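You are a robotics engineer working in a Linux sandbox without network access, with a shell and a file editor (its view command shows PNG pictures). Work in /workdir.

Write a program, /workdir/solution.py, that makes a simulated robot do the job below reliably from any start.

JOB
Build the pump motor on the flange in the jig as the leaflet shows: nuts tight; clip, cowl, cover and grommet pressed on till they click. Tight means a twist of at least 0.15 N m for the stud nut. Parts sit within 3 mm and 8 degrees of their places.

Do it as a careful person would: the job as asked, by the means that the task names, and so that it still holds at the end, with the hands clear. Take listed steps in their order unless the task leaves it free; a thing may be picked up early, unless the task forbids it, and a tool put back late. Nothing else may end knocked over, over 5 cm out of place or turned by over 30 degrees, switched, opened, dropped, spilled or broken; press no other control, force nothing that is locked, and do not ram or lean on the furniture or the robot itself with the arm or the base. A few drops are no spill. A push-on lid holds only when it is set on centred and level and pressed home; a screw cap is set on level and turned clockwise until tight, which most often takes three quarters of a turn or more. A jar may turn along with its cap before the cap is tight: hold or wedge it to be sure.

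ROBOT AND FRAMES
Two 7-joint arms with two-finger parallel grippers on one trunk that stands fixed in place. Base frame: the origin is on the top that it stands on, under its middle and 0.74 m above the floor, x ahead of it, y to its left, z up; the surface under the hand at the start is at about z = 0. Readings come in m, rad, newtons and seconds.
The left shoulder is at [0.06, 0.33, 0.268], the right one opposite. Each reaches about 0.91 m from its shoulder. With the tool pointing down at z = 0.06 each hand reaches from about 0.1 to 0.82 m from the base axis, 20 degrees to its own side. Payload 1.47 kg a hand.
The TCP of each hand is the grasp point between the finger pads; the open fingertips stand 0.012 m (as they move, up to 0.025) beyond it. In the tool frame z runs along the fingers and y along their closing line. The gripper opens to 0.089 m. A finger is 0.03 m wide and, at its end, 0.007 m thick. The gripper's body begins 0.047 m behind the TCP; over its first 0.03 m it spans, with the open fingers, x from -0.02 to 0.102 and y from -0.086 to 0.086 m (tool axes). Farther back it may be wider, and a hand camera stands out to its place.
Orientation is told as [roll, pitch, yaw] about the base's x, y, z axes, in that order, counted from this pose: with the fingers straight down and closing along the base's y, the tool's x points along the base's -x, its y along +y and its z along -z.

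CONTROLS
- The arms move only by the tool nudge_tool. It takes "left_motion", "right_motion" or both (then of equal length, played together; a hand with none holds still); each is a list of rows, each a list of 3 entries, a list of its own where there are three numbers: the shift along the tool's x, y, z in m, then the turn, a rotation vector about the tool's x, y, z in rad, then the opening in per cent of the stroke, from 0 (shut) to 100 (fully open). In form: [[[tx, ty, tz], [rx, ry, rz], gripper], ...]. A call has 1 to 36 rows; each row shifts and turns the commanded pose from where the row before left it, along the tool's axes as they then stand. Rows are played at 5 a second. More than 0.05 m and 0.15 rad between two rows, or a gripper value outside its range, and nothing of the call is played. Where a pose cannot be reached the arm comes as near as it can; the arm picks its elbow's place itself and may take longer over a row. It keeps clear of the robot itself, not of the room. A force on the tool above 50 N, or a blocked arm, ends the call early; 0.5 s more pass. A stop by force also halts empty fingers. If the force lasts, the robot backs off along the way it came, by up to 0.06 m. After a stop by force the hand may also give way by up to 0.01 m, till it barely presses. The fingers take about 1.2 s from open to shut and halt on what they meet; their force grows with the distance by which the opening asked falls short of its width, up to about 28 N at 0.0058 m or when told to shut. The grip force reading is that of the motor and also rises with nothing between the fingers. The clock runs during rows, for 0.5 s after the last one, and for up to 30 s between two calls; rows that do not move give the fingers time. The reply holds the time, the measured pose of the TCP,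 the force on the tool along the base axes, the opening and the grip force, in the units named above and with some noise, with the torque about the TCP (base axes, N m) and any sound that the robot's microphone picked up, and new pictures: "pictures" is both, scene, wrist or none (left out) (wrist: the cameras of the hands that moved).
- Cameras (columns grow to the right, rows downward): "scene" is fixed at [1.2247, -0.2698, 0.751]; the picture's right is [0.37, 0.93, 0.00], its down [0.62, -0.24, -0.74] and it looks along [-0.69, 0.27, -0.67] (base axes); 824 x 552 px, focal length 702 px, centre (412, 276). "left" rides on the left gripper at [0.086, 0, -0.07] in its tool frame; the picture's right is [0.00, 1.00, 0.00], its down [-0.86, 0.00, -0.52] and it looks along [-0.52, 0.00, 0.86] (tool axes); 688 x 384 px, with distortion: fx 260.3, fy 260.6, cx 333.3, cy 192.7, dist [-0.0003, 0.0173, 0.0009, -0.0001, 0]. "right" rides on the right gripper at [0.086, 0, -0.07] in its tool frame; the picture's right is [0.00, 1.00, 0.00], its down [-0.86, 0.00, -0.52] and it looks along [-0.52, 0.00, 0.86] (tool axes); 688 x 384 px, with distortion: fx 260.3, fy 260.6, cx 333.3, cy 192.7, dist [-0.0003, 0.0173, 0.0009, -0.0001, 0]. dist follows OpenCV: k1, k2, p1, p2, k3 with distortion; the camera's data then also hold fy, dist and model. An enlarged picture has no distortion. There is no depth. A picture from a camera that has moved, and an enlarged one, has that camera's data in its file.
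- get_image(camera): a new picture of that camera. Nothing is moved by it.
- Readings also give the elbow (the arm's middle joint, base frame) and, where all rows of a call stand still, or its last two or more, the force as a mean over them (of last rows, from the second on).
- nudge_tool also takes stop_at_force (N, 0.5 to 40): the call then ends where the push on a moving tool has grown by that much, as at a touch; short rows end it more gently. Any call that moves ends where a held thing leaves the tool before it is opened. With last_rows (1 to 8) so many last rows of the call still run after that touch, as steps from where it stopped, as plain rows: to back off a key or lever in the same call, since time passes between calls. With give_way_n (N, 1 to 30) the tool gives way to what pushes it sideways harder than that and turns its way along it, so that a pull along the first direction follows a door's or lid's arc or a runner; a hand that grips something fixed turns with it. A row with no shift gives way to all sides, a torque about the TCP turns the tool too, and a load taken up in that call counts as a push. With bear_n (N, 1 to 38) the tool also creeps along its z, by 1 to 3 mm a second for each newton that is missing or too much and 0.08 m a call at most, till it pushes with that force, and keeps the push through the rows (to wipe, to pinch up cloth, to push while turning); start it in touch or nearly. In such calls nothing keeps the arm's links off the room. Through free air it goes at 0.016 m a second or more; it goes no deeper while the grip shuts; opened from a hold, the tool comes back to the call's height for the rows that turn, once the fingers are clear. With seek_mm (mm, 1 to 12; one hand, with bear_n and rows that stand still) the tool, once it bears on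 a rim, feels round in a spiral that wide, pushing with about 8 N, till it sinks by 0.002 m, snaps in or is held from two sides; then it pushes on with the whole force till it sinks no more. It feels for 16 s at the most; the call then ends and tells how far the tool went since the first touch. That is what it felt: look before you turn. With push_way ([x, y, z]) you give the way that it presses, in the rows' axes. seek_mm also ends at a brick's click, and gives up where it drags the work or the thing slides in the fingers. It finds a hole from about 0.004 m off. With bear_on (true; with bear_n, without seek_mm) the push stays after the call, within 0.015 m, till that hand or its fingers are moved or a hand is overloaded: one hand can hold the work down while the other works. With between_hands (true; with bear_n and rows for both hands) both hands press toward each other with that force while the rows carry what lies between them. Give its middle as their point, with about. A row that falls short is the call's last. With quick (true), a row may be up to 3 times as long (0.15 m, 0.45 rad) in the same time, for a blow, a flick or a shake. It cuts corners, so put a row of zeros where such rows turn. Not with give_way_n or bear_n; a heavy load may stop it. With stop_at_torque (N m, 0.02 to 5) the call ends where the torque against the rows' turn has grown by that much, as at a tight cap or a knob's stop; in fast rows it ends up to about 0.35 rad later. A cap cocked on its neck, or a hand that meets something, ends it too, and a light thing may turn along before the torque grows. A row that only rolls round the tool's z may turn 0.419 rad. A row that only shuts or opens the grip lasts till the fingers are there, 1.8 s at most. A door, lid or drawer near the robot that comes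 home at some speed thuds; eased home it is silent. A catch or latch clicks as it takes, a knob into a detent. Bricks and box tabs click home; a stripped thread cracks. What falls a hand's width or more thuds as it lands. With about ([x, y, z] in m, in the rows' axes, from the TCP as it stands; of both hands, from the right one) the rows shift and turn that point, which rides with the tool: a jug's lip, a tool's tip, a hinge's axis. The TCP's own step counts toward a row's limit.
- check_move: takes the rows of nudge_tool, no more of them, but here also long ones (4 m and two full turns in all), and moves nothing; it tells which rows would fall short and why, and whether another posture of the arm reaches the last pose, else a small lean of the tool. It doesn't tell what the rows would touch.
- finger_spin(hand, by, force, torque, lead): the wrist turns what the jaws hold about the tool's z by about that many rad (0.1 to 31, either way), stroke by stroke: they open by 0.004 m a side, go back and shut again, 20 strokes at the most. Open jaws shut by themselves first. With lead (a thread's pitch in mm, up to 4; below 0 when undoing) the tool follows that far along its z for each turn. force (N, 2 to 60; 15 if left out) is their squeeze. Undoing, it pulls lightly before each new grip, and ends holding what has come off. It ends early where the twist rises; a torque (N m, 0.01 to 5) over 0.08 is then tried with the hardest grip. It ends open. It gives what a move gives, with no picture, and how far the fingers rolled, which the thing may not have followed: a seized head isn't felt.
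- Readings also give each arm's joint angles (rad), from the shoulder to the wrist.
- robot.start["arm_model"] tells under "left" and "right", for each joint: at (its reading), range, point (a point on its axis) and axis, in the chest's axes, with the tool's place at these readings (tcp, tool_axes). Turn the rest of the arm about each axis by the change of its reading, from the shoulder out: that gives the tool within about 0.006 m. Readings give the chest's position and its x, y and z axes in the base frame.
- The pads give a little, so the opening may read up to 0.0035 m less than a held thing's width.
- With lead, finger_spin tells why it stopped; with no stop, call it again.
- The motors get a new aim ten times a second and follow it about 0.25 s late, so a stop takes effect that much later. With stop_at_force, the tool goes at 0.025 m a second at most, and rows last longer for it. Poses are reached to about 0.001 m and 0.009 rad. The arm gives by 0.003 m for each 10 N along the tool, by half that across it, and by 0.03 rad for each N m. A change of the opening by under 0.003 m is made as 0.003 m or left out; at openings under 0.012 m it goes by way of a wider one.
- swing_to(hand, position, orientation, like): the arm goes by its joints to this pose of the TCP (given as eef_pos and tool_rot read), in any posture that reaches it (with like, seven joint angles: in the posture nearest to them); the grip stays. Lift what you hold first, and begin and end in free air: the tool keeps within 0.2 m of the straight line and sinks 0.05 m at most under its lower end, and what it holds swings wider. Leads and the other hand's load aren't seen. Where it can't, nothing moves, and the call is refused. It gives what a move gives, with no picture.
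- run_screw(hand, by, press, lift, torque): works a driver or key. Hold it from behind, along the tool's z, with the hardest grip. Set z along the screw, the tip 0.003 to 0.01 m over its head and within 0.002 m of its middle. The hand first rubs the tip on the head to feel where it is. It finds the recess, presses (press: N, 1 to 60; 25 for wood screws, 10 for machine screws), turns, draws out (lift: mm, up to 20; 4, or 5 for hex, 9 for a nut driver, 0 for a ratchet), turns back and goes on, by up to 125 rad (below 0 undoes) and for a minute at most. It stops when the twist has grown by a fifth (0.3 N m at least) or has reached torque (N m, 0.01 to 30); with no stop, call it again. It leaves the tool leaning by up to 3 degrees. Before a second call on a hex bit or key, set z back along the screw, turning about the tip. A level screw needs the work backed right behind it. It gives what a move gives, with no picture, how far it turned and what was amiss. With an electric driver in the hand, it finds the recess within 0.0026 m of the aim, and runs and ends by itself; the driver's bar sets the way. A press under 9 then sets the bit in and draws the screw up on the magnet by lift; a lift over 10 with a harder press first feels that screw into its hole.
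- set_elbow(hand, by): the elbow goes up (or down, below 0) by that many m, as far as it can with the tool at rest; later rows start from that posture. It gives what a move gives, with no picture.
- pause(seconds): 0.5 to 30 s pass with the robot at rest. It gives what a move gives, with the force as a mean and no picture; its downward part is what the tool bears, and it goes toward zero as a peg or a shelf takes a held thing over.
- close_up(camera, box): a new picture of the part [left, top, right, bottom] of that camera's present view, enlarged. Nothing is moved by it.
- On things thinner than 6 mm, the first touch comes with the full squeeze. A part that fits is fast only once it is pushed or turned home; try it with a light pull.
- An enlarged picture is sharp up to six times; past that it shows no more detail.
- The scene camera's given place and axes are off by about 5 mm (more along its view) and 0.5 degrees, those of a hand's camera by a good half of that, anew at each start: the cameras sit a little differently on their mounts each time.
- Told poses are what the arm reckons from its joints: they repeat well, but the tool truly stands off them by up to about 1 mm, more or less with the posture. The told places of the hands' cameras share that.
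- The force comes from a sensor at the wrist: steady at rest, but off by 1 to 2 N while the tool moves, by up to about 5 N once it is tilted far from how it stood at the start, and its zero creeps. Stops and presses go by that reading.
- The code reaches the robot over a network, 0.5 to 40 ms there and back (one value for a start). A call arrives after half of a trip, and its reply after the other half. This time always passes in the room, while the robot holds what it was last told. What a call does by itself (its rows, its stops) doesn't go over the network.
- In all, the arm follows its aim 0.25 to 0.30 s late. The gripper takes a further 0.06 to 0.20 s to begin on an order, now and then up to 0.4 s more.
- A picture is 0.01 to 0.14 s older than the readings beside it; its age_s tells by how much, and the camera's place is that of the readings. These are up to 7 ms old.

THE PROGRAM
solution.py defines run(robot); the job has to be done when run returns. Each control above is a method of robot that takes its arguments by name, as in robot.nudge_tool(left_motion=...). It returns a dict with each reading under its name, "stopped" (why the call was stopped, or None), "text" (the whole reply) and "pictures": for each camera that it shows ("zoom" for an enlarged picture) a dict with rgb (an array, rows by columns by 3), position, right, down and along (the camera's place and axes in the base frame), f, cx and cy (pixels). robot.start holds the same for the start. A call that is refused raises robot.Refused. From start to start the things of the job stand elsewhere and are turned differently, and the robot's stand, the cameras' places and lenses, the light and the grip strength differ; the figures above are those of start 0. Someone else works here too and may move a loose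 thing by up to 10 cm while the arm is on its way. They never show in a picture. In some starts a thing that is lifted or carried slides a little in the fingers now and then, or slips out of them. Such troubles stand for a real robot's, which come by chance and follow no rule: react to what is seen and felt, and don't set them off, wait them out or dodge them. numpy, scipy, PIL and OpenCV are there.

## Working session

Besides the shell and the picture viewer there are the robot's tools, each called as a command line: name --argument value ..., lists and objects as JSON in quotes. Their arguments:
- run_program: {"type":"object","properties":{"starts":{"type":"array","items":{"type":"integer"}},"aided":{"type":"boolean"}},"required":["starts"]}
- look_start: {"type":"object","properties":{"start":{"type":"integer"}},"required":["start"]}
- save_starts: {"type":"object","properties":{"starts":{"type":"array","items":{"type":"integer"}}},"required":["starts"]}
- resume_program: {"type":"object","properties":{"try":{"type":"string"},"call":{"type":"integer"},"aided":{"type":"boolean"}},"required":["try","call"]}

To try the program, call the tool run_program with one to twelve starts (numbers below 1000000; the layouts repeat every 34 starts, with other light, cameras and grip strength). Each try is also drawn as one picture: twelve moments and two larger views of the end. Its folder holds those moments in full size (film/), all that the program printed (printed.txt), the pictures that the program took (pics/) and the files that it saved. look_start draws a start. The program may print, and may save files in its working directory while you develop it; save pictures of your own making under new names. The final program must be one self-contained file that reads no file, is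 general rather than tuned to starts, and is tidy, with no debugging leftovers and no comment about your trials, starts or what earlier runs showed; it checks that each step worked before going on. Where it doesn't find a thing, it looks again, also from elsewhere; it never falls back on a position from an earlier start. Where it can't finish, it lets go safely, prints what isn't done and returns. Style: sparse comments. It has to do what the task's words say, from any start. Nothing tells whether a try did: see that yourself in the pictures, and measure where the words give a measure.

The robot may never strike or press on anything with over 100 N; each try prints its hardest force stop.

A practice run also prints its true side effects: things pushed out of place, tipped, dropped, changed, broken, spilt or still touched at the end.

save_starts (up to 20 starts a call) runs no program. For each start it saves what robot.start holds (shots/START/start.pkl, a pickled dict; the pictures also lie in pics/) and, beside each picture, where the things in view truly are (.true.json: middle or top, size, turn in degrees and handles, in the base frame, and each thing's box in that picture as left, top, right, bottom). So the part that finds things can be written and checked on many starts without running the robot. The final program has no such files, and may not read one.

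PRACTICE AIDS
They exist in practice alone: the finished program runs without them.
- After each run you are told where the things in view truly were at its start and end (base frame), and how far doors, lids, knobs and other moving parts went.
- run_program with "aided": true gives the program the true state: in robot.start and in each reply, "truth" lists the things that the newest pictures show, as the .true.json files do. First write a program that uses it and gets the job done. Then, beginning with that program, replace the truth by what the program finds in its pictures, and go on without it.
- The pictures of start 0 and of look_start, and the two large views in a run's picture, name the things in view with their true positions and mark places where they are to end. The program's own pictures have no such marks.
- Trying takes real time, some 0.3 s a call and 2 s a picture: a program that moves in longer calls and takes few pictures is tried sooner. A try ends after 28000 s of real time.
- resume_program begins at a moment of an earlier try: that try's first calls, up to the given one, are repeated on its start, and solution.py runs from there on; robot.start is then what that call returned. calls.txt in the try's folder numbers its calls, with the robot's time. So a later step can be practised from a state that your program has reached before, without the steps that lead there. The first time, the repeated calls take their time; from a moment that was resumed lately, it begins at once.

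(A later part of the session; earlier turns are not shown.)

```bash
cd /workdir && ls -la . src dev && wc -l src/*.py && cat dev/build.sh
```

```text
.:
total 136
drwxr-xr-x  8 agent agent  4096 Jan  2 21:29 .
drwxr-xr-x 22 root  root   4096 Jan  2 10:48 ..
drwxr-xr-x  4 agent agent  4096 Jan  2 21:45 dev
drwxr-xr-x  2 agent agent  4096 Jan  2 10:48 pics
drwxr-xr-x 37 agent agent  4096 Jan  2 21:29 runs
drwxr-xr-x 22 agent agent  4096 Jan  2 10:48 shots
-rw-r--r--  1 agent agent 98540 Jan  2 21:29 solution.py
drwxr-xr-x  2 agent agent  4096 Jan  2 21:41 src
drwxr-xr-x  3 agent agent  4096 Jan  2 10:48 start0

dev:
total 3088
drwxr-xr-x 4 agent agent    4096 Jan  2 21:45 .
drwxr-xr-x 8 agent agent    4096 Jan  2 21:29 ..
-rwxr-xr-x 1 agent agent     418 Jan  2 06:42 build.sh
-rw-r--r-- 1 agent agent    2240 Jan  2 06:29 col.py
-rw-r--r-- 1 agent agent    1091 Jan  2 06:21 common.py
-rw-r--r-- 1 agent agent     670 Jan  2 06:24 d7.py
-rw-r--r-- 1 agent agent     311 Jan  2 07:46 edit.py
-rw-r--r-- 1 agent agent    3584 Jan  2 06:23 exp_base.py
-rw-r--r-- 1 agent agent    4777 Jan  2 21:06 exp_drop.py
-rw-r--r-- 1 agent agent    1238 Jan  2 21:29 exp_wall.py
-rw-r--r-- 1 agent agent    1987 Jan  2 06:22 f1.py
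-rw-r--r-- 1 agent agent    1477 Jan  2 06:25 f2.py
-rw-r--r-- 1 agent agent    3533 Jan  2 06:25 f3.py
-rw-r--r-- 1 agent agent    3827 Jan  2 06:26 f4.py
-rw-r--r-- 1 agent agent    1729 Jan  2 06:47 f5.py
-rw-r--r-- 1 agent agent    2559 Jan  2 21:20 f6.py
-rw-r--r-- 1 agent agent    1315 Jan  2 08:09 fake.py
-rw-r--r-- 1 agent agent     503 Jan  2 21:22 g1.py
-rw-r--r-- 1 agent agent    1053 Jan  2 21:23 g2.py
-rw-r--r-- 1 agent agent    1055 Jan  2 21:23 g3.py
-rw-r--r-- 1 agent agent    1286 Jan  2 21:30 g4.py
-rw-r--r-- 1 agent agent     269 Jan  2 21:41 h1.py
-rw-r--r-- 1 agent agent    1092 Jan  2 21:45 h2.py
-rw-r--r-- 1 agent agent     745 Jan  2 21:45 h3.py
-rwxr-xr-x 1 agent agent     438 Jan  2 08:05 lg.sh
-rw-r--r-- 1 agent agent     195 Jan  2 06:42 lib.py
-rw-r--r-- 1 agent agent     659 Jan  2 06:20 mont.py
-rw-r--r-- 1 agent agent    1790 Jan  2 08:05 ov.py
-rw-r--r-- 1 agent agent    1020 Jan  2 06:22 p1.json
-rw-r--r-- 1 agent agent    1251 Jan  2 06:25 p2.json
-rw-r--r-- 1 agent agent     820 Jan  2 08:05 pic.py
-rw-r--r-- 1 agent agent 2962070 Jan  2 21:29 resume.pkl
-rw-r--r-- 1 agent agent    9802 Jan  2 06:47 room.pkl
-rw-r--r-- 1 agent agent    4789 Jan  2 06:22 shapefit.py
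drwxr-xr-x 2 agent agent    4096 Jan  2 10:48 src_v1
drwxr-xr-x 2 agent agent    4096 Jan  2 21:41 src_v2
-rw-r--r-- 1 agent agent     473 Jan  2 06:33 t1.py
-rw-r--r-- 1 agent agent     672 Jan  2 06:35 t2.py
-rw-r--r-- 1 agent agent    1721 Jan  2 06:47 t3.py
-rw-r--r-- 1 agent agent    1293 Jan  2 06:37 t4.py
-rw-r--r-- 1 agent agent    2039 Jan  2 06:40 t5.py
-rw-r--r-- 1 agent agent     375 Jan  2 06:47 t6.py
-rw-r--r-- 1 agent agent    1376 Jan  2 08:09 t7.py
-rw-r--r-- 1 agent agent    1050 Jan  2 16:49 t8.py
-rwxr-xr-x 1 agent agent     315 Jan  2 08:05 x.sh

src:
total 144
drwxr-xr-x 2 agent agent  4096 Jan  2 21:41 .
drwxr-xr-x 8 agent agent  4096 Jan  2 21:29 ..
-rw-r--r-- 1 agent agent  1927 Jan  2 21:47 05_dev.py
-rw-r--r-- 1 agent agent  8173 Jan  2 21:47 10_geom.py
-rw-r--r-- 1 agent agent  7662 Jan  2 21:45 20_shapes.py
-rw-r--r-- 1 agent agent  7385 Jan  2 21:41 30_arm.py
-rw-r--r-- 1 agent agent 14543 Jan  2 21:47 40_views.py
-rw-r--r-- 1 agent agent  5114 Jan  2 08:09 45_edges.py
-rw-r--r-- 1 agent agent  4172 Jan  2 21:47 47_lying.py
-rw-r--r-- 1 agent agent 12525 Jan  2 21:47 50_hand.py
-rw-r--r-- 1 agent agent 16511 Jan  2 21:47 60_cell.py
-rw-r--r-- 1 agent agent  9940 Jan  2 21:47 70_grips.py
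-rw-r--r-- 1 agent agent 22590 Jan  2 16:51 80_job.py
-rw-r--r-- 1 agent agent  1960 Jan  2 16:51 90_run.py
    18 src/05_dev.py
   235 src/10_geom.py
   158 src/20_shapes.py
   134 src/30_arm.py
   308 src/40_views.py
    86 src/45_edges.py
    73 src/47_lying.py
   251 src/50_hand.py
   307 src/60_cell.py
   201 src/70_grips.py
   436 src/80_job.py
    28 src/90_run.py
  2235 total
#!/bin/bash
cd /workdir
python3 - "$1" <<'P'
import glob,sys
final=sys.argv[1]=='final'
parts=[open(f).read().strip('\n') for f in sorted(glob.glob('src/*.py'))]
if final: parts=['\n'.join(l for l in p.split('\n') if not l.endswith('# DEV')) for p in parts]
open('solution.py','w').write('\n\n\n'.join(p for p in parts if p.strip())+'\n')
P
python3 -m py_compile solution.py && rm -rf __pycache__ && wc -l solution.py
```

```bash
cd /workdir && cat src/00*.py src/05*.py src/10_geom.py src/20_shapes.py
```

```text
import time as _time, pickle as _pickle, os as _os, sys as _sys  # DEV
_t0 = _time.time(); _n = [0]; _fits = []; _pics = []; _out = [None]  # DEV
def say(*a, loud=False):  # DEV
    if _out[0] is None: _out[0] = open("log.txt", "w")  # DEV
    with np.printoptions(suppress=True, linewidth=200):  # DEV
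        for f in [_out[0]] + [_sys.stdout] * loud: print("[%d %.0fs]" % (_n[0], _time.time() - _t0), *[np.round(x, 2) if isinstance(x, (float, np.ndarray, np.floating)) else x for x in a], flush=True, file=f)  # DEV
def log(hand, r):  # DEV
    _n[0] += 1  # DEV
    extra = [l for l in r["text"].split("\n") if not any(l.startswith(k) for k in ("time_s", "left_", "right_", "chest", "hardest", "stops so")) and "joints allow" not in l]  # DEV
    say("    ", hand.side[0], "t %.1f" % r["time_s"], "p", hand.pose[:3, 3] / MM, "err", (hand.pose[:3, 3] - hand.aim[:3, 3]) / MM, "a", np.degrees(turn_vector(hand.pose[:3, :3] @ hand.aim[:3, :3].T)).round(1), "F", hand.reading("ft_force"), "w %.1f/%.0fN" % (hand.opening / MM, hand.reading("finger_force")), "T", hand.reading("wrist_torque"), "q", hand.joints[[2, 6]], *extra)  # DEV
def keep(cell, view, hand):  # DEV
    _n[0] += 1; _pics.append(_n[0]); _pickle.dump(_pics, open("pics.pkl", "wb")); view.number = _n[0]; view.side = hand.side if hand else "scene"; view.tool = (hand.pose, hand.opening) if hand else None  # DEV
def note(tag, view, thing, support, screens=(), more={}):  # DEV
    _fits.append(dict(more, tag=tag, number=view.number, told=view.told, bench=view.mount.bench, tool=view.tool, side=view.side, camera=view.pose, name=thing.name, pose=thing.pose, support=support, screens=[(s.name, s.pose, s.shape.tubes, s.shape.boxes) for s in [*screens, *view.screens] if s is not thing and view.may_hide(s, thing)]))  # DEV
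    _pickle.dump(_fits, open("fits.pkl", "wb"))  # DEV
_drops = {}  # DEV
def sabotage(hand, rows, options):  # DEV
    return rows  # DEV
import re
from contextlib import contextmanager, suppress
from dataclasses import dataclass, replace
from functools import cached_property, lru_cache

import cv2
import numpy as np
from scipy.spatial.transform import Rotation

MM = 0.001
DOWN = np.diag([-1.0, 1.0, -1.0])
UP = np.array([0.0, 0.0, 1.0])
ALL_ROUND = np.arange(24) * np.pi / 12


# ---------------------------------------------------------------- geometry

def turn(vector):
    return cv2.Rodrigues(np.array(vector, float))[0]


def turn_vector(matrix):
    return Rotation.from_matrix(matrix).as_rotvec()


def frame(place=(0, 0, 0), axes=None):
    pose = np.eye(4)
    pose[:3, 3] = place
    if axes is not None:
        pose[:3, :3] = axes
    return pose


def level(x=0.0, y=0.0, z=0.0, yaw=0.0):
    return frame((x, y, z), turn((0, 0, yaw)))


def inverse(pose):
    return frame(-pose[:3, :3].T @ pose[:3, 3], pose[:3, :3].T)


def carry(pose, points):
    return np.asarray(points) @ pose[:3, :3].T + pose[:3, 3]


def shifted(pose, by):
    return frame(pose[:3, 3] + by, pose[:3, :3])


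def stepped(pose, step):
    """The pose shifted along and turned about its own axes."""
    return pose @ frame(step[:3], turn(step[3:]))


def yaw_of(pose):
    return np.arctan2(pose[1, 0] - pose[0, 1], pose[0, 0] + pose[1, 1])


def lean_of(pose):
    return np.arccos(np.clip(pose[2, 2], -1, 1))


def wrap(angle, period=2 * np.pi):
    return (angle + period / 2) % period - period / 2


def norm(vectors):
    return np.linalg.norm(vectors, axis=-1)


def unit(vectors):
    return vectors / np.maximum(norm(vectors), 1e-12)[..., None]


def grid(*axes):
    return np.stack(np.meshgrid(*axes, indexing="ij"), -1).reshape(-1, len(axes))


def first(items):
    return items[0]


class Shape:
    """Tubes and boxes with the edges that show on them; sizes are given in mm."""

    def __init__(self):
        self.tubes, self.boxes, self.drums = [], [], []
        self.points, self.tangents = np.zeros((0, 3)), np.zeros((0, 3))

    def tube(self, outer, inner, low, high, colour=None, at=(0, 0)):
        self.tubes.append((np.array([*at, outer, inner, low, high]) * MM, colour))
        return self

    def box(self, x, y, z, colour=None):
        self.boxes.append((np.sort(np.array([x, y, z]).T, axis=0) * MM, colour))
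        return self

    def edge(self, points, tangents):
        self.points = np.vstack([self.points, points * MM])
        self.tangents = np.vstack([self.tangents, np.broadcast_to(tangents, points.shape)])
        return self

    def ring(self, radius, z, at=(0, 0), count=48):
        a = (np.arange(count) + 0.5) * 2 * np.pi / count
        points = np.c_[at[0] + radius * np.cos(a), at[1] + radius * np.sin(a), np.full(count, z)]
        return self.edge(points, np.c_[-np.sin(a), np.cos(a), 0 * a])

    def line(self, a, b, count=12):
        a, b = np.array(a, float), np.array(b, float)
        return self.edge(a + np.outer(np.linspace(0.08, 0.92, count), b - a), unit(b - a))

    def rectangle(self, x, y, z, count=12):
        corners = [(x[0], y[0], z), (x[1], y[0], z), (x[1], y[1], z), (x[0], y[1], z)]
        for i in range(4):
            self.line(corners[i - 1], corners[i], count)
        return self

    def drum(self, radius, low, high, at=(0, 0), count=8):
        """A cylinder whose two outlines move with the viewpoint."""
        self.drums.append((np.array(at) * MM, radius * MM, np.linspace(low, high, count + 2)[1:-1] * MM))
        return self

    @cached_property
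    def hull(self):
        """Points on the rims and corners of all solids."""
        rims = [np.c_[x + r * np.cos(ALL_ROUND), y + r * np.sin(ALL_ROUND), np.full(24, z)]
                for (x, y, r, _, low, high), _ in self.tubes for z in (low, high)]
        return np.vstack(rims + [grid(*box.T) for box, _ in self.boxes])

    @cached_property
    def extent(self):
        return np.array([self.hull.min(0), self.hull.max(0)])

    @cached_property
    def radius(self):
        """How far the shape stands out from its own z axis."""
        return norm(self.hull[:, :2]).max()

    @cached_property
    def size(self):
        """The radius of a ball round the middle that holds the shape."""
        return norm(self.hull - self.extent.mean(0)).max()

    @property
    def height(self):
        return self.extent[1, 2]

    @cached_property
    def colours(self):
        return [colour for _, colour in self.tubes + self.boxes]

    def edges(self, eye):
        points, tangents = [self.points], [self.tangents]
        for at, radius, heights in self.drums:
            way = eye[:2] - at
            spread = np.arccos(min(1.0, radius / max(norm(way), 1e-9)))
            for a in np.arctan2(way[1], way[0]) + np.array([spread, -spread]):
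                foot = at + radius * np.array([np.cos(a), np.sin(a)])
                points.append(np.c_[np.tile(foot, (len(heights), 1)), heights])
                tangents.append(np.tile(UP, (len(heights), 1)))
        return np.vstack(points), np.vstack(tangents)

    def cast(self, eye, ways, slack=0.0):
        """For rays eye + t * way: t of the first hit on each solid, made smaller by slack."""
        ways = np.where(np.abs(ways) < 1e-12, 1e-12, ways)
        hits = []
        for (x, y, outer, inner, low, high), _ in self.tubes:
            ends = (np.array([[low + slack], [high - slack]]) - eye[2]) / ways[:, 2]
            off = eye[:2] - (x, y)
            square = (ways[:, :2] ** 2).sum(1)
            middle = -(ways[:, :2] @ off) / square
            miss = off @ off - middle ** 2 * square
            half = np.sqrt(np.maximum((outer - slack) ** 2 - miss, 0) / square)
            near, far = np.maximum(ends.min(0), middle - half), np.minimum(ends.max(0), middle + half)
            if inner:
                half = np.sqrt(np.maximum((inner + slack) ** 2 - miss, 0) / square)
                near = np.where(np.abs(near - middle) < half, middle + half, near)
            hits.append(np.where((near < far) & (far > 0), near, np.inf))
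        for corners, _ in self.boxes:
            a, b = (corners[0] + slack - eye) / ways, (corners[1] - slack - eye) / ways
            near, far = np.minimum(a, b).max(1), np.maximum(a, b).min(1)
            hits.append(np.where((near < far) & (far > 0), near, np.inf))
        return np.array(hits).reshape(-1, len(ways))

    def hides(self, pose, eye, points, slack):
        back = inverse(pose)
        eye = carry(back, eye)
        return (self.cast(eye, carry(back, points) - eye, slack) < 1).any(0)

    def distance(self, points):
        """Distance of points, in the shape's own frame, from its solids."""
        best = np.full(points.shape[:-1], np.inf)
        for (x, y, outer, inner, low, high), _ in self.tubes:
            r = np.hypot(points[..., 0] - x, points[..., 1] - y)
            across = np.maximum(r - outer, inner - r) if inner else r - outer
            along = np.maximum(low - points[..., 2], points[..., 2] - high)
            gap = np.hypot(np.maximum(across, 0), np.maximum(along, 0)) + np.minimum(np.maximum(across, along), 0)
            best = np.minimum(best, gap)
        for corners, _ in self.boxes:
            out = np.maximum(corners[0] - points, points - corners[1])
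            best = np.minimum(best, norm(np.maximum(out, 0)) + np.minimum(out.max(-1), 0))
        return best


class Thing:
    def __init__(self, name, pose, shape=None):
        self.name, self.pose, self.shape = name, pose, shape or SHAPES[name]

    @property
    def place(self):
        return self.pose[:3, 3]

    @property
    def middle(self):
        return carry(self.pose, self.shape.extent.mean(0))

    @property
    def top(self):
        return carry(self.pose, self.shape.hull)[:, 2].max()

    @property
    def bottom(self):
        return carry(self.pose, self.shape.hull)[:, 2].min()

    @property
    def size(self):
        return self.shape.size

    @property
    def stands(self):
        """Whether it stands upright on the bench."""
        return lean_of(self.pose) < 0.02 and abs(self.place[2]) < 0.004

    def distance(self, points):
        return self.shape.distance(carry(inverse(self.pose), points))
# ---------------------------------------------------------------- the things, each on its own foot

FLANGE = 42
STUDS = ((46, 0), (-46, 0), (0, 46))
BOX_Y = -54.8


def ring_shape(outer, mouth, low, high, colour):
    shape = Shape().tube(outer, mouth - 0.8, low, high, colour).drum(outer, low, high)
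    return shape.ring(outer, high).ring(mouth, high, count=32).ring(outer, low)


def nut_shape():
    shape = ring_shape(11.1, 4.13, 3.8, 14, "brass").tube(7, 3.3, 0, 4, "brass")
    return shape.ring(7.06, 0, count=32).ring(4.2, 0, count=24)


def jig_shape():
    shape = Shape().box((-75, 75), (-75, 75), (0, 6), "plate").rectangle((-75, 75), (-75, 75), 0)
    shape.box((-55, 55), (-55, 55), (34, FLANGE), "steel").rectangle((-55, 55), (-55, 55), FLANGE - 0.2, 24)
    shape.tube(26.5, 23.4, FLANGE, 46, "steel").tube(16.9, 13.4, FLANGE, 46, "steel")
    for a in (-1, 1):
        for b in (-1, 1):
            shape.box((a * 34, a * 63), (b * 34, b * 63), (6, 41), "beige")
            shape.line((a * 63.1, b * 35, 40.8), (a * 63.1, b * 62, 40.8), 6)
            shape.line((a * 35, b * 63.1, 40.8), (a * 62, b * 63.1, 40.8), 6)
    for at in STUDS:
        shape.tube(3, 0, FLANGE, 123.4, None, at).drum(2.8, 50, 104, at, 12).ring(2, 123.4, at, 12)
    return shape


def bearing_shape():
    shape = Shape().tube(13, 10.7, 0, 8, "steel").tube(10.7, 7.25, 0, 8, "orange").tube(7.25, 5, 0, 8, "steel")
    shape.tube(12, 6, 0, 7.5).drum(13, 0.7, 7.3)
    return shape.ring(10.71, 8).ring(7.26, 8).ring(12.5, 8).ring(5.83, 8, count=32).ring(13, 0.4, count=32)


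def stator_shape():
    shape = Shape().tube(30, 26.1, 0, 60, "teal").ring(30.05, 60, count=80).ring(26.14, 60, count=80)
    shape.tube(31, 26.1, 3, 56, "teal").ring(30.05, 0).tube(26.1, 17, 10, 48, "black")
    shape.tube(23.7, 20.8, 48, 53.8, "copper").ring(20.84, 53.8).ring(23.7, 53.8)
    shape.box((-11, 11), (-42, -29), (4, 38), "teal").box((-22.5, 22.5), (-68, -41.6), (0, 20), "teal")
    for x in ((-22.5, -20), (1.3, 4.2), (20, 22.5)):
        shape.box(x, (-68, -41.6), (0, 48), "teal")
    for y in ((-68, -65.4), (-44.2, -41.6)):
        shape.box((-22.5, 22.5), y, (0, 48), "teal")
    shape.rectangle((-22.5, 22.5), (-68, -41.4), 47.8).rectangle((-22.5, 22.5), (-68, -41.6), 0, 8)
    shape.rectangle((-20, 1.3), (-65.35, -44.2), 47.9, 8).rectangle((4.2, 20), (-65.35, -44.2), 47.9, 8)
    for a in (-1, 1):
        at = (a * 46, 0)
        shape.tube(9, 3.6, 24, 34, "teal", at).box((a * 29, a * 41), (-7, 7), (24, 34), "teal")
        shape.ring(9, 33.9, at, 24).ring(9, 24.1, at, 16).ring(4.67, 33.9, at, 24)
    return shape


def rotor_shape():
    shape = Shape().tube(4.8, 0, 0, 132, "steel").tube(16, 0, 42, 76, "ribbed").tube(14.8, 0, 76, 78.2, "steel")
    shape.tube(7, 0, 37, 81, "steel").drum(4.78, 2, 36).drum(4.78, 84, 130, count=14).drum(16.2, 42, 76, count=12)
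    shape.ring(7, 37, count=24).ring(4.8, 1, count=24)
    return shape.ring(16, 42).ring(15, 78.2).ring(7, 81, count=24).ring(3.8, 132, count=24).ring(4.8, 131, count=24)


def shield_shape():
    shape = Shape().tube(26, 5.7, 6, 20, "steel").tube(27.2, 5.7, 6, 18, "steel").tube(30, 5.7, 6, 12, "steel")
    shape.tube(17, 13.4, 0, 6, "steel").ring(17, 0).ring(14.5, 0).tube(25.6, 23.5, 3, 6, "steel").ring(25.6, 3).ring(23.5, 3)
    shape.ring(30.05, 12, count=64).ring(26.03, 20, count=80).ring(5.68, 20, count=32).ring(27.25, 18)
    shape.box((29, 41), (-7, 7), (6, 12), "steel").box((-41, -29), (-7, 7), (6, 12), "steel")
    shape.box((-7, 7), (29, 41), (6, 12), "steel")
    for at in STUDS:
        shape.tube(9, 3.6, 6, 12, "steel", at).ring(9.03, 12, at, 32).ring(4.6, 12, at, 24).ring(9.03, 6.2, at, 16)
        shape.ring(4.76, 6, at, 24)
    return shape


def fan_shape():
    shape = Shape().tube(24.5, 5, 0, 2, "white").tube(9, 5, 0, 12, "white").tube(24, 5, 0, 11, "white")
    return shape.ring(9.05, 12, count=64).ring(6.1, 12).ring(24.5, 2, count=80).ring(24.5, 0, count=80).ring(6, 0)


def cowl_shape():
    shape = Shape().tube(30, 0, 0, 43, "black").tube(28, 0, 0, 46, "black").drum(30, 0, 43, count=16)
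    return shape.ring(30, 0, count=80).ring(30, 43, count=64).ring(28, 46, count=80)


def capacitor_shape():
    shape = Shape().tube(10, 0, 0, 37, "white").tube(10.25, 0, 25.8, 31.9, "blue").tube(8.5, 0, 0, 37.4, "black")
    shape.drum(10.1, 2, 36).ring(8.57, 37.3).ring(10.2, 36.9).ring(10.1, 1.2)
    return shape.ring(10.25, 25.8).ring(10.25, 31.9)


def connector_shape():
    shape = Shape().box((-6.5, 6.5), (-9.5, 9.5), (0.3, 35.7), "green")
    shape.rectangle((-7, 7), (-10, 10), 1.1, 10).rectangle((-7, 7), (-10, 10), 34.9, 8).rectangle((-5.9, 5.9), (-8.9, 8.9), 36, 8)
    for a in (-1, 1):
        corners = [(3 * np.cos(b), a * 4.95 + 3 * np.sin(b), 37.55) for b in ALL_ROUND[::4]]
        for i in range(6):
            shape.line(corners[i - 1], corners[i], 3)
        for x, y in ((7, 8.9), (5.9, 10), (7, -8.9), (5.9, -10)):
            shape.line((a * x, y, 1), (a * x, y, 35), 8)
        shape.tube(2.6, 0, 35, 37.55, "steel", (0, a * 4.95))
    return shape


def cover_shape():
    shape = Shape().box((-25.6, 25.6), (-16.5, 16.5), (0, 19), "black").tube(8.4, 4.9, 19, 25, "black")
    shape.rectangle((-25.4, 25.4), (-16.2, 16.2), 18.9, 20).rectangle((-25.6, 25.6), (-16.6, 16.6), 0, 20)
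    for a in (-1, 1):
        shape.line((a * 25.6, -16.5, 0), (a * 25.6, -16.5, 19), 5).line((a * 25.6, 16.5, 0), (a * 25.6, 16.5, 19), 5)
    return shape.ring(8.4, 24.8, count=32).ring(5.7, 24.8, count=32)


def cap_shape(radius, low, shoulder, crown, high, colour):
    shape = Shape().tube(radius, 0, low, shoulder, colour).tube(crown, 0, low, high, colour)
    return shape.drum(radius, low, shoulder).ring(radius, shoulder).ring(crown, high).ring(radius, low)


def holder_shape(plate, thick, radius, bore, high):
    x, y = (-plate[0] / 2, plate[0] / 2), (-plate[1] / 2, plate[1] / 2)
    shape = Shape().box(x, y, (0, thick), "beige").tube(radius, bore, 0, high, "beige")
    return shape.rectangle(x, y, thick).ring(radius, high).ring(bore, high, count=24)


SHAPES = {
    "jig": jig_shape(),
    "stator": stator_shape(),
    "cowl": cowl_shape(),
    "shield": shield_shape(),
    "rotor": rotor_shape(),
    "stand": holder_shape((48, 48), 7, 14, 5.4, 34),
    "fan": fan_shape(),
    "cover": cover_shape(),
    "socket": holder_shape((44, 32), 2, 9, 4.5, 8.2),
    "capacitor": capacitor_shape(),
    "connector": connector_shape(),
    "bearing": bearing_shape(),
    "nut": nut_shape(),
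    "clip": cap_shape(9, 0, 11, 8.1, 12, "red").ring(5.95, 0, count=32),
    "seal": ring_shape(10, 5.85, 0, 8, "black"),
    "spacer": ring_shape(9, 5.9, 0, 8, "brass"),
    "grommet": cap_shape(9, 5, 13, 6.1, 16.2, "grey").tube(4.6, 0, 0, 6, "grey").ring(3.8, 0, count=24).drum(4.6, 1, 5, count=4),
}
COUNTS = dict.fromkeys(SHAPES, 1) | {"bearing": 2, "nut": 3}
EITHER_WAY_UP = ("bearing", "spacer", "seal")
HOLDERS = ("stand", "socket")
PERIODS = {"jig": np.pi / 2, "stator": 2 * np.pi, "shield": 2 * np.pi,
           "stand": np.pi / 2, "socket": np.pi, "cover": np.pi, "connector": np.pi}


def mast():
    foot = Shape().tube(52, 0, 0, 95).box((-122, 79), (-30, 30), (95, 125)).tube(42, 0, 95, 135, at=(-82, 0))
    return [Thing("mast", frame(), foot),
            Thing("mast", frame((-0.004, 0, 0.1), turn((0, -0.255, 0))), Shape().tube(26, 0, 0, 900))]


def leaflet(pose):
    sheet, foot = Shape().box((-222, 222), (-2, 8), (0, 305)), Shape().box((-222, 222), (0, 190), (0, 4))
    return [Thing("leaflet", pose @ frame(axes=turn((-0.51, 0, 0))), sheet),
            Thing("leaflet", pose, foot.box((-200, 200), (100, 190), (0, 160)))]cat: 'src/00*.py': No such file or directory
```

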